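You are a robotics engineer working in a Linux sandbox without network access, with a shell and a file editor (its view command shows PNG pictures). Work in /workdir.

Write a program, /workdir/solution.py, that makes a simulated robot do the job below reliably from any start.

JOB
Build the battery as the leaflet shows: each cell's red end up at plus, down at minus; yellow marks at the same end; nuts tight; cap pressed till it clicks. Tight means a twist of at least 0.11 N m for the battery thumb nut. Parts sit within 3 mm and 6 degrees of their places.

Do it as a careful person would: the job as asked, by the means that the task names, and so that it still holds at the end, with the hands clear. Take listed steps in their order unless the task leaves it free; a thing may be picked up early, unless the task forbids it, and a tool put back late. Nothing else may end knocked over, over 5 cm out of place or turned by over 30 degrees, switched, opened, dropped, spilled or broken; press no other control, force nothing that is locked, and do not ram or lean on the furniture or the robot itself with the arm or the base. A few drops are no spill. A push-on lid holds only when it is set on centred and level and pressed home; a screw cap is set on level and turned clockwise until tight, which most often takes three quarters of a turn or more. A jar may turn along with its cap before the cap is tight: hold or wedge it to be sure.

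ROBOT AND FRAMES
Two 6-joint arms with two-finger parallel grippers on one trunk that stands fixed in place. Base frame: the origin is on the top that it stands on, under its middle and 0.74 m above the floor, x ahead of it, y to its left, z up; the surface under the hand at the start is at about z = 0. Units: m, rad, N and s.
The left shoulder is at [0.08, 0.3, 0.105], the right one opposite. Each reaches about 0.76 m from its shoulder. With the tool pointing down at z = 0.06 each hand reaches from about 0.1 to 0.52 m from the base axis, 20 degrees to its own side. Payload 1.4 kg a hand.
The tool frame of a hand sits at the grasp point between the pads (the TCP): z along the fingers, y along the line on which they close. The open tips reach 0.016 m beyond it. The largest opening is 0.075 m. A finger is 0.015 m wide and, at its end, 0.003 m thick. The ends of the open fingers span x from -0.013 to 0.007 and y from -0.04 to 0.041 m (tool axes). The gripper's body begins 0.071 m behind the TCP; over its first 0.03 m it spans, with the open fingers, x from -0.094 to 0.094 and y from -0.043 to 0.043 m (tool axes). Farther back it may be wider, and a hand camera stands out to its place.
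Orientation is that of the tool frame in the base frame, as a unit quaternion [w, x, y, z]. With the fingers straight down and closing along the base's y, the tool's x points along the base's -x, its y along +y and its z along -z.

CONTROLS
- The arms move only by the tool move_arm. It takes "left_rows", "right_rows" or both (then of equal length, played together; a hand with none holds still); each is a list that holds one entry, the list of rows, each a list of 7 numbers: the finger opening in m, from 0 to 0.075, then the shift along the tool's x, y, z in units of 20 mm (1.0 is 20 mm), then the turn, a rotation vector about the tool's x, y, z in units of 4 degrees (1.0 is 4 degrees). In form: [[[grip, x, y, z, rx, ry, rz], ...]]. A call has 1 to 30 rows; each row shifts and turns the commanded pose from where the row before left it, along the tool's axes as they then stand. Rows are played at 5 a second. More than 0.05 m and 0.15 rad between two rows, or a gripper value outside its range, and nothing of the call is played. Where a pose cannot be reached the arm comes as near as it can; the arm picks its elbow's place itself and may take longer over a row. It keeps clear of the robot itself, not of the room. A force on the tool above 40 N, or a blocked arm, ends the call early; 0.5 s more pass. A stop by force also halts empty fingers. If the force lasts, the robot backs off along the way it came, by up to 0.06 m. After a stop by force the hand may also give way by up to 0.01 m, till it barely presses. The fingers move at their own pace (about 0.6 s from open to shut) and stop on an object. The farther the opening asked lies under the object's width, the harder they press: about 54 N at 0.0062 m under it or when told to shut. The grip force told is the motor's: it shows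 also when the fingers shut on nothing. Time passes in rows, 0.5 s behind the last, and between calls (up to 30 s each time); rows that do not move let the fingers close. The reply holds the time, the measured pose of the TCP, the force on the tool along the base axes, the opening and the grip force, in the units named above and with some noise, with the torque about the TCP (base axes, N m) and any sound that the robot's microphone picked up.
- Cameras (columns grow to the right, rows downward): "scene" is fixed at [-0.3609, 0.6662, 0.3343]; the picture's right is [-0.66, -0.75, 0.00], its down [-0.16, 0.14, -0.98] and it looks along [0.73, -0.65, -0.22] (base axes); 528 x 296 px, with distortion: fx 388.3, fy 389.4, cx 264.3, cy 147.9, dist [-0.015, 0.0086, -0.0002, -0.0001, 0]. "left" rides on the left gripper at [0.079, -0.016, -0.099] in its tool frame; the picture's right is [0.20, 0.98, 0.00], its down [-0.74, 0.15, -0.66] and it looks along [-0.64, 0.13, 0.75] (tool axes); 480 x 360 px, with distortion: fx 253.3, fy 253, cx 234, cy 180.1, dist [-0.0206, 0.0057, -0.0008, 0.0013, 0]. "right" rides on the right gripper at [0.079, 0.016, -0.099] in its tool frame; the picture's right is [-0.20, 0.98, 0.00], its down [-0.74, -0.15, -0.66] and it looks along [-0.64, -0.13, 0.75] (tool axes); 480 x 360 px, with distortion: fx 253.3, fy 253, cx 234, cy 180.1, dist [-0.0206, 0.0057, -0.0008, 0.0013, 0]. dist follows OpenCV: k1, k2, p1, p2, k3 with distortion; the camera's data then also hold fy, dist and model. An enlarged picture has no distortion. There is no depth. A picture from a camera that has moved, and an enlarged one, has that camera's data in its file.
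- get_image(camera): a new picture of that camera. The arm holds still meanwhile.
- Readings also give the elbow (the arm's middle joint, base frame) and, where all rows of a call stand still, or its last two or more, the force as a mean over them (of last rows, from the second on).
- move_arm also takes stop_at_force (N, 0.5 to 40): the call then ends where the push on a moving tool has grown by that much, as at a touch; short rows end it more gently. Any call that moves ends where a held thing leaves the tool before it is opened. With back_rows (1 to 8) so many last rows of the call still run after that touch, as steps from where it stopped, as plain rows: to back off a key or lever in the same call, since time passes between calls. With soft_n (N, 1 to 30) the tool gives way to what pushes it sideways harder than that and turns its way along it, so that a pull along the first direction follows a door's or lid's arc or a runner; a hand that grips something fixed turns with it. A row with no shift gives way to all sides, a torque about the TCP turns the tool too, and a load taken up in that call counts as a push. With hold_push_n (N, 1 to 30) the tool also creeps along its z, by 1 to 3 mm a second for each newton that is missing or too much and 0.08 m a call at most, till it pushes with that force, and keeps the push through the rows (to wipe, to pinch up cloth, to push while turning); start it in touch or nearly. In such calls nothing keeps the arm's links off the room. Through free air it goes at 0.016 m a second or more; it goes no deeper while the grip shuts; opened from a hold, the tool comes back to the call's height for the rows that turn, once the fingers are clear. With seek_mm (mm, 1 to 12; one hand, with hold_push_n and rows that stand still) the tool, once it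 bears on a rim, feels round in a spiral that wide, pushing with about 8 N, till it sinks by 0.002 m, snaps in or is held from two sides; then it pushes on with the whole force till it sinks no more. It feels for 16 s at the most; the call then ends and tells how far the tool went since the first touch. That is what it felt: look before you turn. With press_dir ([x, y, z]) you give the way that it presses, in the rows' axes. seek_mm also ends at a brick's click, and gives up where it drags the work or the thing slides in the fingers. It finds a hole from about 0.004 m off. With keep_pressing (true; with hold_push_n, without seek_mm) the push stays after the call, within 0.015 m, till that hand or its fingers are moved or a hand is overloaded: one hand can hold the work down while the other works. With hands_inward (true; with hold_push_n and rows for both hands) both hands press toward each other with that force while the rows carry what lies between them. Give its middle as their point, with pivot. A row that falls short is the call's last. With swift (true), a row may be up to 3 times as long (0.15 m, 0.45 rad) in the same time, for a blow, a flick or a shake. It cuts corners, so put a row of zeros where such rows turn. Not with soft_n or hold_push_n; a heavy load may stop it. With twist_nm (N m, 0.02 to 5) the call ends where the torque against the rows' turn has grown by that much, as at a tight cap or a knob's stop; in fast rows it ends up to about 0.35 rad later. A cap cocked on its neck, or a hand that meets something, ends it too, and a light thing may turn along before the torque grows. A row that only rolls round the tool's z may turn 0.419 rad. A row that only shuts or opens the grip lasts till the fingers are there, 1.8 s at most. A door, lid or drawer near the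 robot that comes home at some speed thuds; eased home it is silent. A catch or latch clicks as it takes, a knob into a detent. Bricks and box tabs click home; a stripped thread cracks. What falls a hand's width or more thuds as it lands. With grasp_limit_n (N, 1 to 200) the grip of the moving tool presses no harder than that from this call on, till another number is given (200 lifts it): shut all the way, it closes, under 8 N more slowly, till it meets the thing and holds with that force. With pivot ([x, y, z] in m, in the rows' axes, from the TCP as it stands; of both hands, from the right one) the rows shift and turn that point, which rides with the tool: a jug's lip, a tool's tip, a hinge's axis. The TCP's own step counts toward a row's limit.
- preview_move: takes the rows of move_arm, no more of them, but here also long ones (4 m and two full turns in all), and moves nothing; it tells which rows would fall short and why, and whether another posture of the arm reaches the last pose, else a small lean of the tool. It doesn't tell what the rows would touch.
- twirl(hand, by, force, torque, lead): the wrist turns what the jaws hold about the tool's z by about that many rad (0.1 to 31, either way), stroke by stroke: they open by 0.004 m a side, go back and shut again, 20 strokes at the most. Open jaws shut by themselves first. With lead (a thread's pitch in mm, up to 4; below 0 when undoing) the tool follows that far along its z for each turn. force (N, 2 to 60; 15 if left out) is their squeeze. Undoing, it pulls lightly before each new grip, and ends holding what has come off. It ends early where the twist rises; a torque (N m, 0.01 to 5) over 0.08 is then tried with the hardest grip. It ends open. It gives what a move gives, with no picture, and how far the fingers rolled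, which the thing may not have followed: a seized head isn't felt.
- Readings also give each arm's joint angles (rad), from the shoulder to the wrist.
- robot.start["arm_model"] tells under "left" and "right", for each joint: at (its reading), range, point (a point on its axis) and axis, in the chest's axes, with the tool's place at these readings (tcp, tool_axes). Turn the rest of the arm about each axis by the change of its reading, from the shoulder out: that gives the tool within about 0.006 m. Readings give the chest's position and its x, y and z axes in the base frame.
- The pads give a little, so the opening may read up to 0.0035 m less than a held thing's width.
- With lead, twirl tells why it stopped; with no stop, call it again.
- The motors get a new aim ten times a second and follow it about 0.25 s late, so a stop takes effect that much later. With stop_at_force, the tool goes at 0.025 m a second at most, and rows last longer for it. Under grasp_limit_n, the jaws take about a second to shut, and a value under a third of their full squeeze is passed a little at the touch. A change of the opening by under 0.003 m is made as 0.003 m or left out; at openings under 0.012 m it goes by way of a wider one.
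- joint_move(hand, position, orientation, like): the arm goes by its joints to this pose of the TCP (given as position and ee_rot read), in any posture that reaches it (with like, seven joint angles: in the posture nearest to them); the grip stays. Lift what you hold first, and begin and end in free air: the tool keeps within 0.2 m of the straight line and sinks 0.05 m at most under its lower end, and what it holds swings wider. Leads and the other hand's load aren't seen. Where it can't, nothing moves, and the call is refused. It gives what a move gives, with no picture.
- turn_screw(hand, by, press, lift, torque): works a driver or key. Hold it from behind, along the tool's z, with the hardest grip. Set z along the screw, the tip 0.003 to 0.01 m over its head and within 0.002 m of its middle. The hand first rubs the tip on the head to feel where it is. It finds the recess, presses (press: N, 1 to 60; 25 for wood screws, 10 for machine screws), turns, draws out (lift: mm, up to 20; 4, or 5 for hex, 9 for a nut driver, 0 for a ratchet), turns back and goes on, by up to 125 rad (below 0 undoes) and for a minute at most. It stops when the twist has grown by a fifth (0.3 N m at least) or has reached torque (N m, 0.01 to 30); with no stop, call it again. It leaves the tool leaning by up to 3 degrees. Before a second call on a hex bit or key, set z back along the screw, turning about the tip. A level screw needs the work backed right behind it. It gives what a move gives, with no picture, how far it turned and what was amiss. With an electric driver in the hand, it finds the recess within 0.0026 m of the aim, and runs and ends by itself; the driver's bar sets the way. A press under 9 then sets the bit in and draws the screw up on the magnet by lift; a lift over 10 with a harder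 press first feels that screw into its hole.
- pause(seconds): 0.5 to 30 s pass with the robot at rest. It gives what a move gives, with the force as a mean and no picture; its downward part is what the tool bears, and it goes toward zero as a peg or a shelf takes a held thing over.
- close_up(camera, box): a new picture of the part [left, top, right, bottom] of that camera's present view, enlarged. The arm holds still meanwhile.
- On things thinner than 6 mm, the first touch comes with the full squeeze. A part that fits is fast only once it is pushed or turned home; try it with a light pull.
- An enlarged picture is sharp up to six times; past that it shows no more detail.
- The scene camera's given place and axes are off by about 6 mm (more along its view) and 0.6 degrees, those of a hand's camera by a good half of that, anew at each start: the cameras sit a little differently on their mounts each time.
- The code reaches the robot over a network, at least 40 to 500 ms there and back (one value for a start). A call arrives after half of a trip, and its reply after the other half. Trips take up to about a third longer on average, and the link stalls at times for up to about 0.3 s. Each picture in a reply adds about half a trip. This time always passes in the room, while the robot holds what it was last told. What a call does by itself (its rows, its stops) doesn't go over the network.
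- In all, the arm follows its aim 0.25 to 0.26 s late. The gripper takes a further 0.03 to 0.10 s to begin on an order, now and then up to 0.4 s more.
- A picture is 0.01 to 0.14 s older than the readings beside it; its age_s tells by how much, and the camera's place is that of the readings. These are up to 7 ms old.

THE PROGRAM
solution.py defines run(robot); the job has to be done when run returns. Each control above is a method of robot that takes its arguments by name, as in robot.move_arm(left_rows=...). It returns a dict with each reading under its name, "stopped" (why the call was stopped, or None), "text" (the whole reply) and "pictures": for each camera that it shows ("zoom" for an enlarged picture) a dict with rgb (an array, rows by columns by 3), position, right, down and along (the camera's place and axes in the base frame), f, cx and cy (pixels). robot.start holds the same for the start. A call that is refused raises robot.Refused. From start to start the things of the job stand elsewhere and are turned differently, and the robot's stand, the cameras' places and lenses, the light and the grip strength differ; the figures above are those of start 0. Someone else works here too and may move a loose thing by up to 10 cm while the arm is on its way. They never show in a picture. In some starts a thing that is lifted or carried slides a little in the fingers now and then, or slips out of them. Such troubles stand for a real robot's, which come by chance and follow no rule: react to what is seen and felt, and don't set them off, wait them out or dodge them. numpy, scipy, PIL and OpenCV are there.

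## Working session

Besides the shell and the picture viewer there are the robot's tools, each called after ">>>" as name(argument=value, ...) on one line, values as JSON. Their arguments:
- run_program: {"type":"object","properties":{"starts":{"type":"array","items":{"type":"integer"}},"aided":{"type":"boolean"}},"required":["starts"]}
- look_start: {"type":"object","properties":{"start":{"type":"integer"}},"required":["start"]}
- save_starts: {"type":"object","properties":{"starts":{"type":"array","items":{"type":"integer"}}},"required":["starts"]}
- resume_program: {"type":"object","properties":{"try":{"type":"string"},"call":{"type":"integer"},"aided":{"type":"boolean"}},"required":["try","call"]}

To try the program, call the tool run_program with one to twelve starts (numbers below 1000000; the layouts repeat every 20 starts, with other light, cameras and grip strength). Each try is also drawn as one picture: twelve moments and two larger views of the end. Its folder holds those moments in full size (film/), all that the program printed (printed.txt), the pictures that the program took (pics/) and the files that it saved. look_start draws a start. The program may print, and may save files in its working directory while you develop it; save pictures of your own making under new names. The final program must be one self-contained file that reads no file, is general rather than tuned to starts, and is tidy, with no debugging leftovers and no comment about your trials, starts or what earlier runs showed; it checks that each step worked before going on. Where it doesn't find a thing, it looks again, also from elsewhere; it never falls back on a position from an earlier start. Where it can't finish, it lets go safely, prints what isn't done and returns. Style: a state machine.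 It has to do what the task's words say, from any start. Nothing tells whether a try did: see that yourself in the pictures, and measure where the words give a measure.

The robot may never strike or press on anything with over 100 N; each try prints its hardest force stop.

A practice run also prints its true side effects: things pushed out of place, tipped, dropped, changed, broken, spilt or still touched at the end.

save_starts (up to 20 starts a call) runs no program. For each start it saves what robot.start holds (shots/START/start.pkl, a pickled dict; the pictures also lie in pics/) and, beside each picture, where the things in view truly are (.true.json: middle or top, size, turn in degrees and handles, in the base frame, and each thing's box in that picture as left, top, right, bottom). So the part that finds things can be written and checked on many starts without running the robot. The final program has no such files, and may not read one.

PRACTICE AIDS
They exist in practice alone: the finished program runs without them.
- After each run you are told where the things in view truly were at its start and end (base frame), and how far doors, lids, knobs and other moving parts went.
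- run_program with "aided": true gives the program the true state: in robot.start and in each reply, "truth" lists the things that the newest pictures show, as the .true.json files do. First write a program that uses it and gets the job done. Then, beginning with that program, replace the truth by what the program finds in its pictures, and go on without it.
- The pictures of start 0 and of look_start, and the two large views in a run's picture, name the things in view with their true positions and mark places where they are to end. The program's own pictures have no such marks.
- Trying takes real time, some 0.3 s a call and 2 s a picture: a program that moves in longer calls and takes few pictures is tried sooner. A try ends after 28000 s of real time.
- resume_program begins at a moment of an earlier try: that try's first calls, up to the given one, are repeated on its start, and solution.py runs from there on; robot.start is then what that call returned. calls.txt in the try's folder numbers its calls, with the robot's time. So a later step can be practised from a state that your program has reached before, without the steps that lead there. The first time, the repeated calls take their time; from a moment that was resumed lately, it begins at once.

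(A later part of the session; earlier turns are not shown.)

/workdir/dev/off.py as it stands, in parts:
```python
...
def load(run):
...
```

```bash
cd /workdir && cat src/s4_arm.py
```

```text
# ---------------------------------------------------------------------------------------------
# The arms: kinematics, calibration and plain moves

JOINTS = [0, 1, 3, 4, 5, 6]
LINK_MASSES = np.array([1.47, 0.98, 0.47, 0.4, 0.7])
RAISED = np.array([-0.5, 1.8, 1.5, math.pi / 2, 0])
ROW_UNITS = np.r_[[0.02] * 3, [4 * DEG] * 3]

# What the calibration estimates for each arm, and how far each value is expected from zero.
OFFSETS, FLEX, PLAY, BASE, MOUNT = slice(0, 6), slice(6, 12), slice(12, 18), slice(18, 24), slice(24, 30)
ERROR_SPREAD = np.r_[np.array([2, 1, 1, 3.5, 2, 2]) * DEG, np.array([0.001, 0.15, 0.3, 0.4, 0.7, 0.001]) * DEG,
                     np.array([0.12, 0.03, 0.05, 0.05, 0.05, 0.05]) * DEG, spread((10, 8, 6), 1), spread(4, 0.4)]
PLAY_WIDTH = 0.15 * DEG


class Arm:
    """One arm.  Its poses are true ones: the readings with the calibrated errors taken out."""

    def __init__(self, link, side):
        self.link, self.side = link, side
        start = link.reading
        model, chest = start['arm_model'][side], np.array(start['chest position'])
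        self.rest = np.array(model['at'])[JOINTS]
        self.limits = np.array(model['range'])[JOINTS]
        self.points = np.array(model['point'])[JOINTS] + chest
        self.axes = unit(np.array(model['axis'])[JOINTS])
        self.tool = frame_of_axes(*model['tool_axes'], np.array(model['tcp']) + chest)
        tool, self.upright_points, axes = (a[0] for a in self.chain([0, 0, 0, 0, math.pi / 2, 0]))
        self.signs = np.sign([axes[0, 2], axes[4, 0], axes[5, 2]])
        self.wrist = np.r_[self.upright_points[5, :2], self.upright_points[4, 2]] - tool[:3, 3]
        self.wrist_length = self.upright_points[4, 2] - self.upright_points[3, 2]
        self.foot = self.points[0] * (1, 1, 0)
        self.inward = -np.sign(self.foot[1])
        picture = start['pictures'][side]
        self.lens = picture['f'], np.array([picture['cx'], picture['cy']]), np.array(picture['rgb'].shape[1::-1])
        self.mount = inverse(self.read_pose) @ camera_pose(picture)
        self.errors = np.zeros(len(ERROR_SPREAD))
        self.tint = np.zeros(3, np.float32)
        self.command, self.grip = self.read_pose, FULL_GAP
        self.trailing = self.joints
        self.home = np.r_[self.joints[0], RAISED]
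        self.held = self.hold = None

    @property
    def read_pose(self):
        w, x, y, z = self.link.reading[self.side + '_ee_rot']
        return frame(self.link.reading[self.side + '_position'], Rotation.from_quat([x, y, z, w]).as_rotvec())

    @property
    def joints(self):
        return np.array(self.link.reading[self.side + '_joint angles'])[JOINTS]

    @property
    def gap(self):
        return self.link.reading[self.side + '_finger_gap']

    @property
    def slack(self):
        """Where each joint stands in its play, from -1 to 1."""
        return (self.joints - self.trailing) / PLAY_WIDTH

    @property
    def pose(self):
        return self.error(self.joints, self.slack) @ self.read_pose

    @property
    def camera(self):
        """The camera's pose in the tool frame."""
        return nudged(self.mount, self.errors[MOUNT])

    def note_reading(self):
        self.trailing = np.clip(self.trailing, self.joints - PLAY_WIDTH, self.joints + PLAY_WIDTH)
        if self.held:
            self.held.pose = self.pose @ self.hold

    def chain(self, joints):
        """Tool poses, joint points and joint axes for rows of joint angles."""
        joints = np.atleast_2d(joints)
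        turns = frame(turn=(joints - self.rest)[..., None] * self.axes)
        turns[..., :3, 3] = self.points - (turns[..., :3, :3] @ self.points[..., None])[..., 0]
        pose = np.tile(np.eye(4), (len(joints), 1, 1))
        points, axes = [], []
        for k in range(6):
            points.append(apply(pose, self.points[k]))
            axes.append(pose[:, :3, :3] @ self.axes[k])
            pose = pose @ turns[:, k]
        return pose @ self.tool, np.stack(points, 1), np.stack(axes, 1)

    def nominal_joints(self, poses):
        """Joint angles for read poses, and the angle left to the nearest limit (below 0: no reach)."""
        upright = self.upright_points
        wrist = apply(poses, self.wrist) - self.foot
        swing = np.arctan2(wrist[:, 1], wrist[:, 0])
        turn = (spin(-swing) @ poses)[:, :3, :3]
        pitch = np.arctan2(turn[:, 0, 2], turn[:, 2, 2]) % (2 * math.pi)
        side = -np.arcsin(np.clip(turn[:, 1, 2], -1, 1))
        roll = np.arctan2(turn[:, 1, 0], turn[:, 1, 1])
        out = length(wrist[:, :2]) - self.wrist_length * np.sin(pitch) - (upright[1, 0] - upright[0, 0])
        up = wrist[:, 2] - self.wrist_length * np.cos(pitch) - upright[1, 2]
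        upper, fore = length(upright[2] - upright[1]), upright[3] - upright[2]
        cosine = (out ** 2 + up ** 2 - upper ** 2 - fore @ fore) / (2 * upper * length(fore))
        bend = np.arccos(np.clip(cosine, -1, 1))
        shoulder = np.arctan2(out, up) - np.arctan2(length(fore) * np.sin(bend), upper + length(fore) * cosine)
        elbow = bend - math.atan2(fore[0], fore[2])
        joints = np.c_[self.signs[0] * swing, shoulder, elbow, pitch - shoulder - elbow,
                       math.pi / 2 + self.signs[1] * side, self.signs[2] * roll]
        room = np.minimum(joints - self.limits[:, 0], self.limits[:, 1] - joints).min(1)
        return joints, np.minimum(room, bend - 0.3)

    def error(self, joints, slack=0.0, errors=None):
        """What carries the read tool pose to the true one: joint offsets, sag, play and the stand's lean."""
        errors = self.errors if errors is None else errors
        tool, points, axes = self.chain(joints)
        centres = np.stack([points[:, 1:3].mean(1), points[:, 2:4].mean(1), points[:, 3:5].mean(1),
                            points[:, 5], apply(tool, (-0.044, 0, -0.09))], 1)
        weights = -9.8 * LINK_MASSES * (np.arange(1, 6) >= np.arange(6)[:, None])
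        levers = np.cross(centres[:, None] - points[:, :, None], EZ)
        load = np.einsum('njlk,njk,jl->nj', levers, axes, weights)
        true = self.chain(joints + errors[OFFSETS] + errors[FLEX] * load + errors[PLAY] * slack)[0]
        result = nudged(frame(self.foot), errors[BASE]) @ frame(-self.foot) @ true @ inverse(tool)
        return result if np.ndim(joints) == 2 else result[0]

    def solve(self, poses):
        """Joint angles, room to the limits and the poses to command, for true poses."""
        poses = commands = np.reshape(poses, (-1, 4, 4))
        for _ in range(2):
            commands = inverse(self.error(self.nominal_joints(commands)[0])) @ poses
        return *self.nominal_joints(commands), commands

    def spheres(self, joints):
        """True tool poses, and spheres along the upper arm, forearm and wrist."""
        tool, points, _ = self.chain(joints)
        error = self.error(np.atleast_2d(joints))
        centres = [points[:, a] + t * (points[:, a + 1] - points[:, a])
                   for a, stations in ((1, (0, 0.25, 0.5, 0.75, 1)), (2, (0.25, 0.5, 0.75, 1)), (3, (1,)))
                   for t in stations]
        centres = np.stack(centres + [points[:, 5], apply(tool, self.wrist)], 1)
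        return error @ tool, centres, np.array([0.05] * 5 + [0.045] * 4 + [0.05, 0.04, 0.04])

    def rows_to(self, command, step, turn):
        """Rows that lead the commanded pose straight to another one."""
        way = change(self.command, command)
        count = max(1, math.ceil(length(way[:3]) / step), math.ceil(length(way[3:]) / turn))
        shifts = way[:3] @ frame(turn=np.outer(np.arange(count) / count, way[3:]))[:, :3, :3]
        self.command = command
        return [[self.grip, *(np.r_[shift, way[3:]] / count / ROW_UNITS).tolist()] for shift in shifts]

    def play(self, rows, **options):
        """Plays rows; gives the reason if they were stopped."""
        for first in range(0, len(rows), 30):
            stopped = self.link.call('move_arm', **{self.side + '_rows': [rows[first:first + 30]]}, **options)['stopped']
            if stopped:
                self.command = self.read_pose
                return stopped
        return None

    def still(self, count=1):
        return [[self.grip] + [0.0] * 6] * count

    def follow(self, path):
        """Moves along straight lines in joint space."""
        if length(change(self.command, self.read_pose) / spread(3, 1.5)) > 1:
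            self.command = self.read_pose
        rows = []
        for start, end in zip(path, path[1:]):
            count = 1 + int(np.abs(end - start).max() / 0.02)
            poses = self.chain(np.linspace(start, end, count + 1)[1:])[0]
            for pose, after in zip(poses, [*poses[1:], None]):
                if after is None or np.any(length(change(self.command, after).reshape(2, 3)) > (0.04, 0.145)):
                    rows += self.rows_to(pose, 0.045, 0.148)
            rows += self.still()
        stopped = self.play(rows)
        if stopped:
            raise Setback(f'the {self.side} arm was stopped on its way: {stopped}')

    def glide(self, pose, step=0.015, **options):
        """Moves the tool in a straight line; gives the reason if it was stopped."""
        return self.play(self.rows_to(self.solve(pose)[2][0], step, 0.1), **options)

    def set_grip(self, gap, **options):
        self.grip = float(np.clip(gap, 0, FULL_GAP))
        self.play(self.still(2), **options)


class Link:
    """The robot, with its latest readings."""

    def __init__(self, robot):
        self.robot, self.reading = robot, robot.start
        self.arms = [Arm(self, 'left'), Arm(self, 'right')]

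    def call(self, control, **arguments):
        try:
            reply = getattr(self.robot, control)(**arguments)
        except self.robot.Refused as refusal:
            for arm in self.arms:
                arm.command = arm.read_pose
            raise Setback(f'{control} was refused: {refusal}')
        if 'left_position' in reply:
            self.reading = reply
            for arm in self.arms:
                arm.note_reading()
        return reply


class Calibration:
    """Kalman filter over both arms' errors and the cradle's place, fed by sightings of the cradle."""

    def __init__(self, arms):
        self.arms = arms
        self.state = np.zeros(2 * len(ERROR_SPREAD) + 3)
        self.covariance = np.diag(np.r_[ERROR_SPREAD, ERROR_SPREAD, 1, 1, 1] ** 2)

    @staticmethod
    def cradle_pose(state):
        return frame((state[-3], state[-2], 0), (0, 0, state[-1]))

    def forget_place(self, pose):
        """The cradle may have moved; the pose is where it seems to be now."""
        self.state[-3:] = *pose[:2, 3], heading(pose)
        self.covariance[-3:] = self.covariance[:, -3:] = 0
        self.covariance[-3:, -3:] = np.diag([0.1, 0.1, 0.3]) ** 2

    def update(self, view, fit):
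        """Takes in one fit of the cradle, unless it disagrees with what is known."""
        arm = view.arm
        own = self.arms.index(arm) * len(ERROR_SPREAD) + np.arange(len(ERROR_SPREAD))

        def predict(state):
            errors = state[own]
            camera = arm.error(view.joints, view.slack, errors) @ view.read_pose @ nudged(arm.mount, errors[MOUNT])
            return change(fit.pivot, view.pose @ inverse(camera) @ self.cradle_pose(state) @ inverse(fit.pose) @ fit.pivot)

        state, slopes = self.state, np.zeros((6, len(self.state)))
        for _ in range(3):
            miss = predict(state)
            for index in (*own, -3, -2, -1):
                slopes[:, index] = (predict(state + 1e-5 * (np.arange(len(state)) == index % len(state))) - miss) / 1e-5
            jitter = slopes[:, own[MOUNT]] * spread(0.3, 0.1)
            scatter = slopes @ self.covariance @ slopes.T + 2 * fit.covariance + jitter @ jitter.T
            gain = self.covariance @ slopes.T @ np.linalg.inv(scatter)
            surprise = slopes @ (state - self.state) - miss
            state = self.state + gain @ surprise
        self.last = surprise, surprise @ np.linalg.solve(scatter, surprise)
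        if surprise @ np.linalg.solve(scatter, surprise) > 40:
            return False
        self.state, self.covariance = state, self.covariance - gain @ scatter @ gain.T
        for arm, errors in zip(self.arms, state[:-3].reshape(2, -1)):
            arm.errors = errors
        return True
```

```bash
cd /workdir && cat src/s5_room.py && cat dev/hooks.py dev/e5.py dev/off.py
```

```text
# ---------------------------------------------------------------------------------------------
# The room: what stands where, and how to move without touching it

HORIZON = 0.08
CLUTTER_TOP = 0.105
JOINT_WEIGHTS = np.array([1.5, 1.5, 1.2, 0.7, 0.7, 0.5])
JOINT_MARGIN = 2.5 * DEG
MAST = np.array([(0, 0, 0.02, 0.06), (0, 0, 0.07, 0.05), *[(-0.25 * z + 0.02, 0, z, 0.04) for z in np.arange(0.11, 0.5, 0.04)]])
DOWN = frame(turn=(0, math.pi, 0))


class Room:
    def __init__(self, arms):
        self.arms = arms
        self.things = []
        self.screens = []
        self.doubt = 0.05

    def of_kind(self, *kinds):
        return [thing for thing in self.things if thing.kind in kinds]

    def besides(self, *things):
        return [thing for thing in self.things + self.screens if thing not in things]

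    def floor_at(self, point):
        for tray in self.of_kind(KIT_TRAY, CELL_TRAY):
            if np.all(np.abs(apply(inverse(tray.pose), point)[:2]) < tray.kind.high[:2]):
                return TRAY_FLOOR
        return 0.0

    def clearance(self, centres, radii, skip=(), floor=True):
        """Least distance from the table and the things, for each of several sets of spheres."""
        shape = centres.shape[:2]
        points, radii = centres.reshape(-1, 3), np.broadcast_to(radii, shape).ravel()
        bottoms = points[:, 2] - radii
        gaps = np.minimum(bottoms if floor else np.inf + bottoms, HORIZON)
        low = np.flatnonzero(bottoms < CLUTTER_TOP + 0.03)
        low_points, low_radii = points[low], radii[low]
        for thing in self.besides(*skip):
            if thing in self.screens:
                gaps = np.minimum(gaps, thing.distance(points) - radii - 0.005)
            else:
                reach = length(thing.kind.high - thing.kind.middle) + 0.03
                near = low[((low_points - thing.middle) ** 2).sum(1) < (reach + low_radii) ** 2]
                gaps[near] = np.minimum(gaps[near], thing.distance(points[near]) - radii[near])
        return gaps.reshape(shape).min(1)

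    def robot_clearance(self, arm, tools, centres, radii):
        """Least distance of an arm from the mast, the other arm and its own foot."""
        other = self.arms[arm is self.arms[0]]
        tool, its_centres, its_radii = other.spheres(other.joints)
        fixed = np.vstack([MAST, np.c_[its_centres[0], its_radii],
                           np.c_[apply(tool[0], HAND_BULK[:, :3]), HAND_BULK[:, 3]],
                           np.r_[other.foot + 0.04 * EZ, 0.06], np.r_[arm.foot + 0.04 * EZ, 0.06]])
        moving = np.concatenate([apply(tools, HAND_BULK[:, :3]), centres[:, 3:]], axis=1)
        gaps = length(moving[:, :, None] - fixed[:, :3]) - fixed[:, 3] - np.r_[HAND_BULK[:, 3], radii[3:]][:, None]
        return gaps.min((1, 2))

    def arm_clearance(self, arm, joints):
        """Least distance of an arm, its hand and its load from everything, and the hand's lowest point."""
        tools, centres, radii = arm.spheres(joints)
        spheres = hand_spheres(arm.gap)
        if arm.held:
            load = apply(arm.hold, arm.held.kind.hull)
            spheres = np.r_[spheres, np.c_[load, np.zeros(len(load))]]
        hand = apply(tools, spheres[:, :3])
        gaps = np.min([self.clearance(hand, spheres[:, 3], [arm.held]),
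                       self.clearance(centres[:, 1:], radii[1:], [arm.held]),
                       self.robot_clearance(arm, tools, centres, radii)], axis=0)
        return gaps, (hand[..., 2] - spheres[:, 3]).min(1), tools[:, :3, 3]

    def route(self, arm, goal, ceiling):
        """Joint waypoints that keep clear of things and, away from both ends, above the ceiling."""
        ends = np.array([arm.joints, goal])
        end_gaps, end_lows, end_places = self.arm_clearance(arm, ends)

        def is_clear(joints):
            gaps, lows, places = self.arm_clearance(arm, joints)
            away = places[:, None] - end_places
            wanted = np.minimum((end_gaps - 0.002 + 0.25 * length(away)).min(1), 0.01 + self.doubt)
            height = np.minimum((end_lows - 0.02 + length(away[..., :2])).min(1), ceiling)
            return (gaps >= wanted) & (lows >= height)

        def line_is_clear(start, end):
            count = 2 + int(np.abs((end - start) * JOINT_WEIGHTS).max() / 0.03)
            return is_clear(np.linspace(start, end, count)).all()

        if line_is_clear(*ends):
            return list(ends)
        shares = np.clip(RANDOM.uniform(-0.5, 1.5, (400, 1)), 0, 1)
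        nodes = ends[0] + shares * (ends[1] - ends[0]) + RANDOM.normal(size=(400, 6)) * RANDOM.uniform(0.05, 0.5, (400, 1))
        nodes = np.clip(nodes, arm.limits[:, 0] + JOINT_MARGIN, arm.limits[:, 1] - JOINT_MARGIN)
        nodes = nodes[(np.abs(nodes[:, 4] - math.pi / 2) < 1.3) & (nodes[:, 2] < 2.6)]
        gaps, lows, _ = self.arm_clearance(arm, nodes)
        nodes = np.r_[ends, nodes[(gaps > 0.015 + self.doubt) & (lows > ceiling + 0.01)][:90]]
        costs = length((nodes[:, None] - nodes) * JOINT_WEIGHTS) + 0.2
        checked = {}
        for _ in range(400):
            distances, previous = dijkstra(costs, indices=1, return_predecessors=True)
            if np.isinf(distances[0]):
                break
            path = [0]
            while path[-1] != 1:
                path.append(previous[path[-1]])
            for edge in zip(path, path[1:]):
                if edge not in checked:
                    checked[edge] = line_is_clear(*nodes[list(edge)])
                if not checked[edge]:
                    costs[edge] = costs[edge[::-1]] = np.inf
                    break
            else:
                return list(nodes[path])
        return None

    def travel(self, arm, goal):
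        """Takes an arm to joint angles, high over the work if there is such a way."""
        path = self.route(arm, goal, CLUTTER_TOP) or self.route(arm, goal, 0.0)
        if not path:
            raise Setback(f'there is no free way for the {arm.side} arm')
        arm.follow(path)

    def park(self, arm):
        if np.abs(arm.joints - arm.home).max() > 0.05:
            self.travel(arm, arm.home)

    def give_way_to(self, arm):
        self.park(self.arms[arm is self.arms[0]])


# ---------------------------------------------------------------------------------------------
# Looking for things

FLOOR_CELL = 0.004
FLOOR_GRID = np.stack(np.meshgrid(np.arange(-0.3, 1.1, FLOOR_CELL), np.arange(-1, 1, FLOOR_CELL), [0.0],
                                  indexing='ij'), -1)[:, :, 0]


def match_on_floor(inner_map, outer_map, size, turns, open_behind=False):
    """Pose of the rectangle that best fills with the inner map and is bordered by the outer one."""
    half = int((length(np.array(size)) / 2 + 0.03) / FLOOR_CELL)
    offsets = np.stack(np.meshgrid(*[np.arange(-half, half + 1) * FLOOR_CELL] * 2, indexing='ij'), -1)
    best = -np.inf, None
    for turn in turns:
        local = offsets @ spin(turn)[:2, :2]
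        over = (np.abs(local) - np.array(size) / 2).max(-1)
        inner = (over < 0) * np.where(over > -0.025, 1, 0.3)
        outer = (over > 0) & (over < 0.025) & ~(open_behind & (local[..., 0] > size[0] / 4))
        scores = sum(cv2.filter2D(image, -1, (mask / mask.sum()).astype(np.float32), borderType=cv2.BORDER_CONSTANT)
                     for image, mask in ((inner_map, inner), (outer_map, outer))) / 2
        cell = np.unravel_index(scores.argmax(), scores.shape)
        if scores[cell] > best[0]:
            best = scores[cell], frame(FLOOR_GRID[cell], (0, 0, turn))
    return best


class Eyes:
    """Takes pictures with the hand cameras and keeps the room up to date."""

    def __init__(self, link, room):
        self.link, self.room, self.arms = link, room, link.arms
        self.calibration = Calibration(self.arms)
        self.wide_views = []
        self.green = None

    def shoot(self, arm, points=None):
        """A picture of the whole view, or enlarged round some points."""
        focal, centre, size = arm.lens
        width, middle = size[0], size / 2
        if points is not None:
            local = apply(inverse(arm.pose @ arm.camera), points)
            pixels = np.clip(focal * local[:, :2] / np.maximum(local[:, 2:], 0.02) + centre, 0, size)
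            width = np.clip((np.ptp(pixels, axis=0) * size[0] / size).max() + 12, size[0] / 6, size[0])
            middle = (pixels.min(0) + pixels.max(0)) / 2
        box = math.ceil(width / 4) * 4 * size / size[0]
        corner = np.clip(middle - box / 2, 0, size - box).astype(int)
        reply = self.link.call('close_up', camera=arm.side, box=[int(v) for v in (*corner, *(corner + box))])
        view = View(arm, reply['pictures']['zoom'])
        if points is None:
            self.wide_views.append(view)
        return view

    def framed(self, arm, tools, points):
        """Share of the points that lie in the picture and clear of the fingers, for each tool pose."""
        focal, centre, size = arm.lens
        in_tool = apply(inverse(tools), points)
        local = apply(inverse(arm.camera), in_tool)
        pixels = focal * local[..., :2] / np.maximum(local[..., 2:], 1e-3) + centre
        share = cast(arm.camera[:3, 3], in_tool.reshape(-1, 3), [(frame(), hand_hulls(arm.gap))])[0]
        return (np.all((pixels > 8) & (pixels < size - 8), axis=-1) & (share.reshape(len(tools), -1) > 1)).mean(1)

    def unhidden(self, eye, points, skip):
        bodies = [(thing.pose, thing.kind.bulk) for thing in self.room.besides(*skip)]
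        return cast(eye, points, bodies)[0] > 0.97

    def viewpoints(self, arm, points, distances, count=3000):
        """Random postures, high over the work, from which the arm's camera sees the points."""
        focal, centre, size = arm.lens
        tilts = RANDOM.normal(size=(count, 3)) * (0.45, 0.45, 0)
        tools = frame(turn=tilts) @ spin(RANDOM.uniform(0, 2 * math.pi, count)) @ DOWN
        pixels = RANDOM.uniform((0.15, 0.1), (0.85, 0.5), (count, 2)) * size
        rays = unit(np.c_[(pixels - centre) / focal, np.ones(count)]) * RANDOM.uniform(*distances, (count, 1))
        tools[:, :3, 3] = points.mean(0) - (tools[:, :3, :3] @ apply(arm.camera, rays)[..., None])[..., 0]
        tools = tools[tools[:, 2, 3] > CLUTTER_TOP + TIP_Z + self.room.doubt]
        joints, room, _ = arm.solve(tools)
        keep = (room > 2 * JOINT_MARGIN) & (np.abs(joints[:, 4] - math.pi / 2) < 1.1)
        if keep.any():
            gaps, lows, _ = self.room.arm_clearance(arm, joints[keep])
            keep[keep] = ((gaps > 0.015 + self.room.doubt) & (lows > CLUTTER_TOP + self.room.doubt)
                          & (self.framed(arm, tools[keep], points) > 0.95))
        return joints[keep], apply(tools[keep], arm.camera[:3, 3])

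    def look(self, points, skip=(), arms=None, near=0.3, avoid=(), wider=0.0):
        """An enlarged picture of some points; an arm moves if no camera sees them well.

        Avoid lists places of the camera that the new one should differ from.
        """
        arms = [arm for arm in arms or self.arms if not arm.held]
        middle = points.mean(0)

        def faults(eyes):
            sight = eyes - middle
            repeats = sum(unit(sight) @ unit(eye - middle) > math.cos(20 * DEG) for eye in avoid)
            return 12 * np.maximum(length(sight) - near, 0) + 10 * np.maximum(0.75 - unit(sight)[:, 2], 0) + 4 * repeats

        options = []
        for arm in arms:
            eye = apply(arm.pose, arm.camera[:3, 3])
            if self.framed(arm, arm.pose[None], points)[0] > 0.95:
                options.append((faults(eye[None])[0], arm, None, eye))
        if not any(option[0] < 0.5 and self.unhidden(option[3], points, skip).mean() > 0.85 for option in options):
            for arm in arms:
                joints, eyes = self.viewpoints(arm, points, (0.16, max(near, length(middle - arm.foot))))
                costs = 0.5 + faults(eyes) + length((joints - arm.joints) * JOINT_WEIGHTS)
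                options += [(costs[k], arm, joints[k], eyes[k]) for k in np.argsort(costs)[:25]]
        if not options:
            return None
        _, arm, joints, _ = min(options, key=lambda option: option[0] + 8 * (~self.unhidden(option[3], points, skip)).mean())
        if joints is not None:
            self.room.give_way_to(arm)
            self.room.travel(arm, joints)
        return self.shoot(arm, np.r_[points, around(middle, wider)])

    def floor_map(self, test, height=0.0, favour=1):
        """From above, from -1 to 1: how surely the points at a height show where a test of the picture holds."""
        votes, total = np.zeros((2, *FLOOR_GRID.shape[:2]), np.float32)
        for view in self.wide_views:
            view.settle()
            match, seen = view.look_up(test(view), FLOOR_GRID + height * EZ)
            weight = seen * (0.3 * view.eye[2] / length(view.eye - FLOOR_GRID) ** 2) ** 2
            votes += weight * np.where(match, favour, -1)
            total += weight * np.where(match, favour, 1)
        return votes / (total + 5e-3)

    def map_fixtures(self):
        """Finds the leaflet, with the wall behind it, and the two trays."""
        green = self.green = self.floor_map(View.shows_table)
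        beige = np.minimum(-green, 0.75 + 0.25 * self.floor_map(View.shows_tray))
        low = (self.floor_map(View.shows_table, 0.12) > 0.1) | (FLOOR_GRID[..., 0] < 0.15)
        tall = np.where(low, -1, -self.floor_map(View.shows_table, 0, 3)).astype(np.float32)
        self.tall = tall; self.printed = self.floor_map(View.shows_print, 0.06, 2)
        score, stand = match_on_floor(tall + 0.5 * self.printed, -0.6 * tall, (LEAFLET_DEPTH, 0.42), np.arange(-60, 61, 2) * DEG, True)
        self.scores = [score]
        self.room.screens = [Thing(LEAFLET, stand @ frame(-LEAFLET_DEPTH / 2 * EX, -LEAFLET_SLOPE * EY)),
                             Thing(WALL, stand @ frame(LEAFLET_DEPTH / 2 * EX))]
        self.room.things = self.room.besides(*self.room.screens, *self.room.of_kind(KIT_TRAY, CELL_TRAY))
        for screen in self.room.screens:
            beige[screen.distance(FLOOR_GRID) < 0] = -1
        for kind in (KIT_TRAY, CELL_TRAY):
            score, pose = match_on_floor(beige, green, 2 * kind.high[:2], np.arange(0, 180, 3) * DEG)
            tray = Thing(kind, pose)
            beige[tray.distance(FLOOR_GRID) < 0.01] = -1
            self.scores.append(score)
            self.room.things.append(tray)

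    def recognise(self, view, kind, skip=()):
        """Things of a kind in a picture, leaving out the known ones and the leaflet's drawings."""
        known = self.room.besides(*skip)
        found = detect(view, kind, known, self.room.floor_at, self.room.doubt)
        solid = [thing for thing in known if thing.kind not in (KIT_TRAY, CELL_TRAY)]
        return [thing for thing in found if not any(thing.overlaps(other) for other in solid)]

    def calibrate(self, arm, cradle, count):
        """Shows the cradle to an arm's camera from postures that differ as much as they can."""
        self.room.give_way_to(arm)
        visited, used = [arm.joints], 0
        for _ in range(2 * count):
            outline = apply(cradle.pose, CRADLE.corners)
            joints, eyes = self.viewpoints(arm, outline, (0.2, max(0.35, length(cradle.middle - arm.foot))))
            if not len(joints):
                break
            novelty = length(joints[:, None] - np.array(visited)).min(1) - 0.25 * length(joints - arm.joints)
            best = next((k for k in np.argsort(-novelty) if unit(eyes[k] - cradle.middle)[2] > 0.45
                         and self.unhidden(eyes[k], outline, [cradle]).mean() > 0.8), 0)
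            visited.append(joints[best])
            self.room.travel(arm, joints[best])
            view = self.shoot(arm, around(cradle.middle, 0.075 + 0.03 / (1 + used)))
            used += self.learn(view, cradle)
            self.shoot(arm)
            if used == count:
                return
        if used < count / 2:
            raise Setback(f'the {arm.side} camera has seen too little of the cradle')

    def learn(self, view, cradle):
        for sighted in detect(view, CRADLE, [], lambda point: 0.0, 0.05)[:1]:
            fit = Fit([sighted], [view], [], frame(sighted.middle), spread(15, 5), (1.5, 1, 0.6))
            if fit.support > 0.6 and self.calibration.update(view, fit):
                cradle.pose = self.calibration.cradle_pose(self.calibration.state)
                return True
        return False

    def search_spots(self, focus):
        """Places on the table within reach, those nearest to the points of the focus first."""
        spots = FLOOR_GRID[::10, ::10].reshape(-1, 3) + 0.012 * EZ
        reach = np.min([length(spots - arm.foot) for arm in self.arms], axis=0)
        spots = spots[(reach > 0.08) & (reach < 0.7) & (spots[:, 0] > -0.1) & (length(spots) > 0.07)]
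        for thing in self.room.besides(*self.room.of_kind(KIT_TRAY, CELL_TRAY)):
            spots = spots[thing.distance(spots) > 0]
        return spots[np.argsort(length(spots[:, None] - np.array(focus)).min(1))]

    def sweep(self, focus, width=0.1):
        """Pictures that cover the table bit by bit, starting at the focus."""
        spots = self.search_spots(focus)
        while len(spots):
            view = self.look(around(spots[0], 0.035), near=0.36, wider=width)
            covered = np.arange(len(spots)) == 0
            if view:
                yield view
                seen = self.unhidden(view.eye, spots, []) & (length(spots - view.eye) < 0.5)
                for offset in around(np.zeros(3), 0.022):
                    seen &= view.look_up(view.free, spots + offset)[1]
                covered |= seen
            spots = spots[~covered]



# ---- dev only
import pickle, time, os, sys, traceback
np.set_printoptions(precision=4,suppress=True,linewidth=170)
LOGF=open('dev.txt','w')
def say(*a): print(*a,file=LOGF,flush=True)
class Rec:
    def __init__(s,robot): s.r=robot; s.log=[('start',{},robot.start)]; s.start=robot.start; s.Refused=robot.Refused; s.truth=None
    def __getattr__(s,n):
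        if n.startswith('__'): raise AttributeError(n)
        def f(**k):
            try: r=getattr(s.r,n)(**k)
            except s.Refused as e:
                s.log.append((n,k,{'refused':str(e)})); raise
            s.log.append((n,k,r)); s.truth=r.get('truth',s.truth); return r
        return f
    def save(s): pickle.dump(s.log,open('log.pkl','wb'))
KINDS={k.name:k for k in globals().copy().values() if isinstance(k,Kind)}
def dump_things(ts): return [(t.kind.name,t.pose.copy()) for t in ts]
def run(robot):
    robot=Rec(robot); t0=time.time(); out={}
    try:
        link=Link(robot); room=Room(link.arms); eyes=Eyes(link,room)
        for arm in link.arms:
            arm.follow([arm.joints,arm.home]); eyes.shoot(arm)
            for a in (35,75):
                arm.follow([arm.joints,np.r_[a*DEG,RAISED]]); eyes.shoot(arm)
            arm.follow([arm.joints,arm.home])
        eyes.map_fixtures(); say('fixtures',eyes.scores,[(t.kind.name,t.pose[:3,3],heading(t.pose)/DEG) for t in room.besides()],time.time()-t0)
        gs=sorted([g for v in eyes.wide_views for g in guesses(v,CRADLE,lambda p:0.)],key=lambda g:-g[0])
        say([(round(g[0],2),g[1][:2,3].round(2)) for g in gs[:5]])
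        for v in eyes.sweep([g[1][:3,3] for g in gs[:2]]):
            found=eyes.recognise(v,CRADLE)
            say('cradle',[(t.pose[:3,3],round(heading(t.pose)/DEG),round(t.merit,2)) for t in found],time.time()-t0)
            if found: break
        cradle=max(found,key=lambda t:t.merit); room.things.append(cradle); eyes.calibration.forget_place(cradle.pose)
        up=eyes.calibration.update
        def u(v,f):
            ok=up(v,f); say(v.arm.side,ok,'s%.2f d%.2f'%(f.support,length(v.eye-cradle.middle)),np.round(eyes.calibration.last[0]/spread(1,1),2),round(eyes.calibration.last[1],1),v.joints.round(1)); return ok
        eyes.calibration.update=u
        for arm in link.arms: eyes.calibrate(arm,cradle,3)
        eyes.map_fixtures(); say('fixtures',eyes.scores,[(t.kind.name,t.pose[:3,3],heading(t.pose)/DEG) for t in room.besides()],time.time()-t0)
        room.doubt=0.015
        for arm in link.arms[::-1]: eyes.calibrate(arm,cradle,6)
        room.doubt=0.005
        say('calibrated',link.reading['t'],time.time()-t0,cradle.pose[:3,3],heading(cradle.pose)/DEG)
        eyes.map_fixtures(); say('fixtures',eyes.scores,[(t.kind.name,t.pose[:3,3],heading(t.pose)/DEG) for t in room.besides()],time.time()-t0)
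        out['first']=len(robot.log)
        for i,v in enumerate(eyes.sweep([t.middle for t in room.of_kind(KIT_TRAY,CELL_TRAY)])):
            if i>=19: break
        say('swept',link.reading['t'],time.time()-t0)
        out.update(errors=[a.errors for a in link.arms],things=dump_things(room.besides()))
    except Exception: say(traceback.format_exc()); print('FAILED')
    finally: robot.save(); pickle.dump(out,open('out.pkl','wb')); print(time.time()-t0)
"""offline helpers"""
import sys,pickle,glob,time
sys.path.insert(0,'/workdir/dev')
from sol import *
import sol
np.set_printoptions(precision=4,suppress=True,linewidth=170)
class Fake:
    Refused=KeyError
    def __init__(s,start): s.start=start
def replay(path):
    """link and the views of a run"""
    log=pickle.load(open(path+'/log.pkl','rb')); link=Link(Fake(log[0][2])); views=[]
    for n,k,r in log[1:]:
        if 'left_position' in r:
            link.reading=r
            for a in link.arms: a.note_reading()
        if n=='close_up' and k['camera']!='scene' and 'pictures' in r:
            v=View(link.arms[k['camera']=='right'],r['pictures']['zoom']); v.raw=r['pictures']['zoom']['rgb']; v.truth=r.get('truth'); views.append(v)
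    return link,views,log
def draw(view,things,others=(),sc=2,im=None,col=(255,0,255)):
    if im is None: im=cv2.resize(np.ascontiguousarray(view.raw[...,::-1]),None,fx=sc,fy=sc,interpolation=cv2.INTER_CUBIC)
    if things:
        p=view.edges(list(things),list(others))[0]
        for u in view.project(p)[0]: cv2.circle(im,tuple(np.round((u+.5)*sc-.5).astype(int)),1 if sc>1.5 else 0,col,-1)
    return im
def tile(ims,cols,out='/workdir/tmp/a.png'):
    ims=list(ims)
    while len(ims)%cols: ims.append(np.zeros_like(ims[0]))
    cv2.imwrite(out,np.vstack([np.hstack(ims[r:r+cols]) for r in range(0,len(ims),cols)]))
KINDS={k.name:k for k in vars(sol).values() if isinstance(k,Kind)}
TN={'cell cradle':CRADLE,'round cell':CELL,'link bar':BAR,'top holder':HOLDER,'terminal block':BLOCK,'battery cover':COVER,'battery thumb nut':NUT,'dust cap':CAP,'cell tray':CELL_TRAY,'battery kit tray':KIT_TRAY}
def load(run):
    path='/workdir/runs/'+run; link,views,log=replay(path); out=pickle.load(open(path+'/out.pkl','rb'))
    for a,e in zip(link.arms,out['errors']): a.errors=e
    for v in views: v.settle()
    room=Room(link.arms); ts=[Thing(KINDS[n],p) for n,p in out['things']]
    room.things=[t for t in ts if t.kind not in (LEAFLET,WALL)]; room.screens=[t for t in ts if t.kind in (LEAFLET,WALL)]
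    room.doubt=.005; eyes=Eyes(link,room); eyes.wide_views=[v for v in views if v.focal<260]
    T={}
    for n,k,r in log:
        for t in r.get('truth') or []: T[t['name'],tuple(np.round(t['centre'],2))]=t
    T=[t for t in T.values() if t['name'] in TN]
    c=[t for t in T if 'cradle' in t['name']][0]
    A=room.of_kind(CRADLE)[0].pose@inverse(frame((*c['centre'][:2],0),(0,0,c['yaw']*DEG)))
    truth=[]
    for t in T:
        k=TN[t['name']]; R=spin(t['yaw']*DEG)
        if t['tilt']>60: R=R@frame(turn=(0,math.pi/2,0))
        th=Thing(k,A@frame(t['centre'])@R@frame(-k.middle)); th.t=t; truth.append(th)
    return link,room,eyes,views,truth
def crop(v,things,others=(),size=360,margin=1.25,extra=None):
    """overlay of edge points (green = matched, magenta = not) round the things"""
    P=np.vstack([apply(t.pose,t.kind.corners) for t in things[:1]]); px=v.project(P)[0]; c=(px.min(0)+px.max(0))/2; w=np.ptp(px,axis=0).max()*margin; s=size/w
    M=np.array([[s,0,size/2-s*c[0]],[0,s,size/2-s*c[1]]]); im=cv2.warpAffine(np.ascontiguousarray(v.raw[...,::-1]),M,(size,size),flags=cv2.INTER_CUBIC)
    f=Fit(list(things),[v],list(others),frame(),spread(1,1),windows=()); r=f.measure(v,list(others),.6*MM); p=v.edges(list(things),list(others))[0]
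    for u,row in zip(v.project(p)[0]@M[:,:2].T+M[:,2],r):
        cv2.circle(im,tuple(np.round(u).astype(int)),1,(0,255,255) if abs(row[7])<3*row[9] and row[8]>.25 else (255,0,255),-1)
    return im
```

```bash
cd /workdir; ls runs; head -30 tmp/truth.txt; ls start0 start0/pics
```

```text
002_start1
003_start2
004_start5
005_start5
006_start25
006_start45
006_start5
007_start16
007_start18
007_start19
007_start4
007_start7
007_start9
008_start16
008_start7
009_start16
009_start19
009_start5
009_start9
{(296, 528, 3)}
{(360, 480, 3)}
{(360, 480, 3)}
--- 0 [-0.3609  0.6662  0.3343] [0.3976, 0.2962, 0.1094] [0.398, -0.2963, 0.1178] [0.0001, 0.0, 0.1051] 253.3
   battery cover [0.362, -0.08, 0.009] [0.124, 0.058, 0.01] -90.0  
   battery kit tray [0.304, -0.13, 0.005] [0.26, 0.22, 0.01] -90.0  
   battery thumb nut [0.38, -0.226, 0.01] [0.017, 0.017, 0.012] -90.0  
   battery thumb nut [0.38, -0.178, 0.01] [0.017, 0.017, 0.012] -90.0  
   cell tray [0.278, 0.361, 0.01] [0.19, 0.15, 0.02] -85.0  
   dust cap [0.216, -0.063, 0.011] [0.014, 0.022, 0.013] 70.0  
   link bar [0.122, -0.119, 0.005] [0.038, 0.011, 0.01] -138.0  
   link bar [0.183, -0.02, 0.005] [0.038, 0.011, 0.01] -99.0  
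   round cell [0.218, 0.432, 0.039] [0.021, 0.021, 0.07] 145.0  
   round cell [0.256, 0.359, 0.039] [0.021, 0.021, 0.07] -85.0  
   round cell [0.275, 0.324, 0.039] [0.021, 0.021, 0.07] 21.0  
   round cell [0.281, 0.441, 0.039] [0.021, 0.021, 0.07] -111.0  
   round cell [0.316, 0.364, 0.039] [0.021, 0.021, 0.07] -85.0  
   round cell [0.369, 0.241, 0.035] [0.021, 0.021, 0.07] -107.0  
   terminal block [0.322, -0.178, 0.015] [0.016, 0.042, 0.022] -90.0  
   top holder [0.272, -0.08, 0.011] [0.124, 0.058, 0.014] -90.0  
--- 1 [-0.2634 -0.6418  0.4319] [0.3974, 0.2963, 0.1027] [0.3978, -0.2966, 0.1178] [0.0001, 0.0, 0.105] 253.3
   battery cover [0.36, -0.089, 0.009]  -89.0  
   battery thumb nut [0.38, -0.186, 0.01]  -89.0  
   battery thumb nut [0.426, -0.261, 0.006]  -143.0  
   cell cradle [0.322, 0.08, 0.048] [0.124, 0.058, 0.096] -144.0  
   cell tray [0.294, 0.345, 0.01]  -90.0  
   dust cap [0.399, -0.218, 0.011]  -100.0  
   link bar [0.254, -0.294, 0.005]  79.0  
   link bar [0.272, -0.231, 0.009]  -20.0  
   round cell [0.206, 0.351, 0.035]  69.0  
start0:
pics

start0/pics:
000_left.json
000_left.png
000_right.json
000_right.png
000_scene.json
000_scene.png
```

View /workdir/start0/pics/000_scene.png

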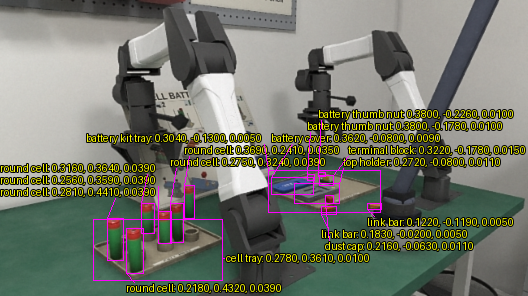

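```bash
cd /workdir && python3 - <<'E'
import json,glob,numpy as np
for n in range(20):
    T={}
    for f in glob.glob(f'shots/{n}/**/*.true.json',recursive=True):
        d=json.load(open(f))
        for t in (d if isinstance(d,list) else d.get('things',d.get('truth'))):
            T[t['name'],tuple(np.round(t['centre'],3))]=t
    s=''
    for nm,ab in (('cell cradle','CR'),('round cell','c'),('top holder','H'),('battery cover','V'),('link bar','b'),('terminal block','T'),('battery thumb nut','n'),('dust cap','d')):
        for t in T.values():
            if t['name']==nm:
                c=t['centre']; s+=f"{ab}({c[0]*100:.0f},{c[1]*100:.0f}"+(f",{t['yaw']:.0f}°" if ab in('CR','H','V') else '')+(f",t{t['tilt']:.0f}" if t.get('tilt',0)>3 else '')+') '
    print(n,s)
E
ls runs/002_start1 runs/002_start1/pics runs/003_start2/pics | head -50
```

```text
0 c(22,43) c(28,44) c(26,36) c(32,36) c(28,32) c(37,24) H(27,-8,-90°) V(36,-8,-90°) b(12,-12) b(18,-2) T(32,-18) n(38,-18) n(38,-23) d(22,-6) 
1 CR(32,8,-144°) c(27,40) c(33,40) c(21,35) c(33,34) c(24,24) c(33,29) H(27,-9,-89°) V(36,-9,-89°) b(25,-29) b(27,-23) T(32,-22) n(38,-19) n(43,-26) d(40,-22) 
2 CR(28,20,99°) c(23,41) c(33,45) c(21,36) c(33,40) c(27,34) c(33,34) H(26,-4,-84°) V(35,-3,-84°) b(13,-8) T(32,-13) n(38,-12) n(39,-17) d(27,-13) 
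3 CR(30,11,-113°) c(27,40) c(33,40) c(25,34) c(30,34) c(27,29) c(33,29) H(26,-7,-91°) V(35,-7,-91°) b(14,-21) b(29,-23) T(36,-19) n(41,-17) n(21,-9) d(34,-24) 
4 CR(27,7,-156°) c(26,40) c(29,40) c(26,35) c(30,36) c(25,29) c(31,29) H(25,-7,-93°) V(36,-8,-90°) b(19,-27) b(42,-27) T(26,-22) n(42,-21) n(37,-22) d(27,-18) 
5 CR(30,12,-22°) c(24,41) c(35,38) c(24,34) c(33,34) c(25,30) c(33,29) H(27,-8,-90°) V(36,-8,-90°) b(14,-23) b(27,-20) T(32,-18) n(38,-18) n(42,-26,t19) d(38,-23) 
6 CR(26,16,28°) c(25,46) c(34,48) c(27,40) c(33,40) c(27,34) c(33,34) H(27,-3,-90°) V(36,-3,-90°) b(14,-9) b(28,-16) T(21,2) n(40,-12) n(40,-18) d(34,-16) 
7 CR(29,10,150°) c(30,41) c(36,40) c(30,35) c(36,35) c(32,28) c(36,29) H(26,-9,-84°) V(34,-8,-84°) T(32,-18) n(37,-26) d(42,-20) 
8 CR(25,14,155°) c(20,39) c(28,43) c(22,34) c(28,34) c(19,30) c(28,29) H(22,-8,-90°) V(31,-8,-90°) b(22,-20) T(27,-18) n(35,-18) n(30,-21) d(16,-10) 
9 CR(34,6,131°) c(24,32) c(41,43,t90) c(27,30) c(33,30) c(24,21) c(30,22) H(26,-14,-89°) V(35,-14,-89°) b(38,-24) T(31,-24) n(29,-28) d(38,-29) 
10 CR(34,6,10°) c(27,30) c(41,33,t90) c(27,22) c(35,20) c(24,14) c(30,17) H(25,-19,-81°) V(34,-17,-81°) b(22,-35) T(32,-28) n(37,-28) n(30,-35) d(41,-37) 
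11 CR(27,12,78°) c(27,42) c(33,42) c(25,32) c(33,36) c(24,28) c(35,28) H(27,-8,-90°) V(36,-8,-90°) b(22,-32) n(37,-17) n(38,-23) d(43,-24) 
12 CR(33,10,-177°) c(24,42) c(32,41) c(27,35) c(31,37) c(27,29) c(33,30) H(27,-8,-90°) V(36,-8,-90°) b(22,-30) b(31,-23) T(30,-18) n(42,-15) n(34,-16) d(26,-24) 
13 CR(34,10,69°) c(25,33) c(32,37) c(27,30) c(33,30) c(26,26) c(33,24) H(27,-13,-90°) V(36,-13,-90°) T(27,-23) n(37,-24) n(41,-32) d(37,-29) 
14 CR(25,12,-175°) c(22,35) c(27,38) c(25,29) c(28,30) c(33,25) H(22,-12,-94°) V(31,-13,-94°) b(15,-35) b(23,-26) T(26,-22) n(36,-20) n(31,-27) d(26,-27) 
15 CR(31,13,137°) c(27,40) c(33,40) c(27,34) c(33,34) c(27,29) c(32,26) H(27,-8,-90°) V(36,-8,-90°) b(24,-25) b(38,-18) T(32,-18) n(40,-23) d(32,-23) 
16 CR(33,-19,170°) c(12,-2) c(16,2) c(16,-6) c(21,1) c(20,-10) c(24,-6) H(46,-36,-45°) V(52,-30,-45°) b(40,-61) b(44,-42) T(61,-38) n(67,-35) n(64,-29) d(44,-26) 
17 CR(27,20,-124°) c(30,45) c(36,44) c(27,40) c(33,40) c(25,32) c(33,34) H(26,-2,-86°) V(35,-2,-86°) b(23,-17) b(26,-14) T(31,-12) n(36,-13) n(39,-18) d(32,-16) 
18 CR(32,-19,20°) c(8,-6) c(16,2) c(14,-6) c(20,-2) c(20,-10) c(24,-9) H(46,-36,-45°) V(52,-30,-45°) b(39,-57) b(40,-30) T(62,-42) n(56,-41) n(64,-39) d(44,-42) 
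19 CR(34,23,46°) c(27,50) c(33,50) c(25,47) c(33,44) c(27,39) c(33,39) H(25,3,94°) V(36,2,-90°) b(8,-10) b(27,-10) T(42,-17) n(27,-15) n(38,-14) d(38,-10) 
runs/002_start1:
pics

runs/002_start1/pics:
000_left.json
000_left.png
000_right.json
000_right.png
000_scene.json
000_scene.png

runs/003_start2/pics:
000_left.json
000_left.png
000_right.json
000_right.png
000_scene.json
000_scene.png
001_zoom.json
001_zoom.png
002_zoom.json
002_zoom.png
003_zoom.json
003_zoom.png
004_zoom.json
004_zoom.png
005_zoom.json
005_zoom.png
006_zoom.json
006_zoom.png
007_zoom.json
007_zoom.png
008_zoom.json
008_zoom.png
009_zoom.json
009_zoom.png
```

```bash
cd /workdir && cat tmp/m.py; python3 tmp/m.py tmp/a.png 3 0.9 runs/003_start2/pics/00[1-9]_zoom.png; ls tmp | head -80
```

```text
import sys, cv2, numpy as np
# usage: m.py out cols scale files...
out,cols,sc=sys.argv[1],int(sys.argv[2]),float(sys.argv[3])
ims=[]
for f in sys.argv[4:]:
    im=cv2.imread(f)
    im=cv2.resize(im,None,fx=sc,fy=sc,interpolation=cv2.INTER_AREA if sc<1 else cv2.INTER_CUBIC)
    cv2.putText(im,f.split('/')[-1][:-4],(3,12),0,0.45,(0,255,255),1)
    ims.append(im)
h=max(i.shape[0] for i in ims); w=max(i.shape[1] for i in ims)
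ims=[cv2.copyMakeBorder(i,0,h-i.shape[0],0,w-i.shape[1],0) for i in ims]
while len(ims)%cols: ims.append(np.zeros_like(ims[0]))
cv2.imwrite(out,np.vstack([np.hstack(ims[r:r+cols]) for r in range(0,len(ims),cols)]))
a.png
b.png
c1.pkl
c1.py
c2.py
c3.py
c4.pkl
c4.py
c5.py
c6.py
left0.png
left1.png
m.py
mont.py
o1.txt
o2.txt
p1.py
right0.png
right1.png
s1.py
scene0.png
scene1.png
t1.py
t2.py
truth.txt
v1.py
v2.py
v3.py
v4.py
v5.py
v6.py
v7.py
v8.py
v9.py
```

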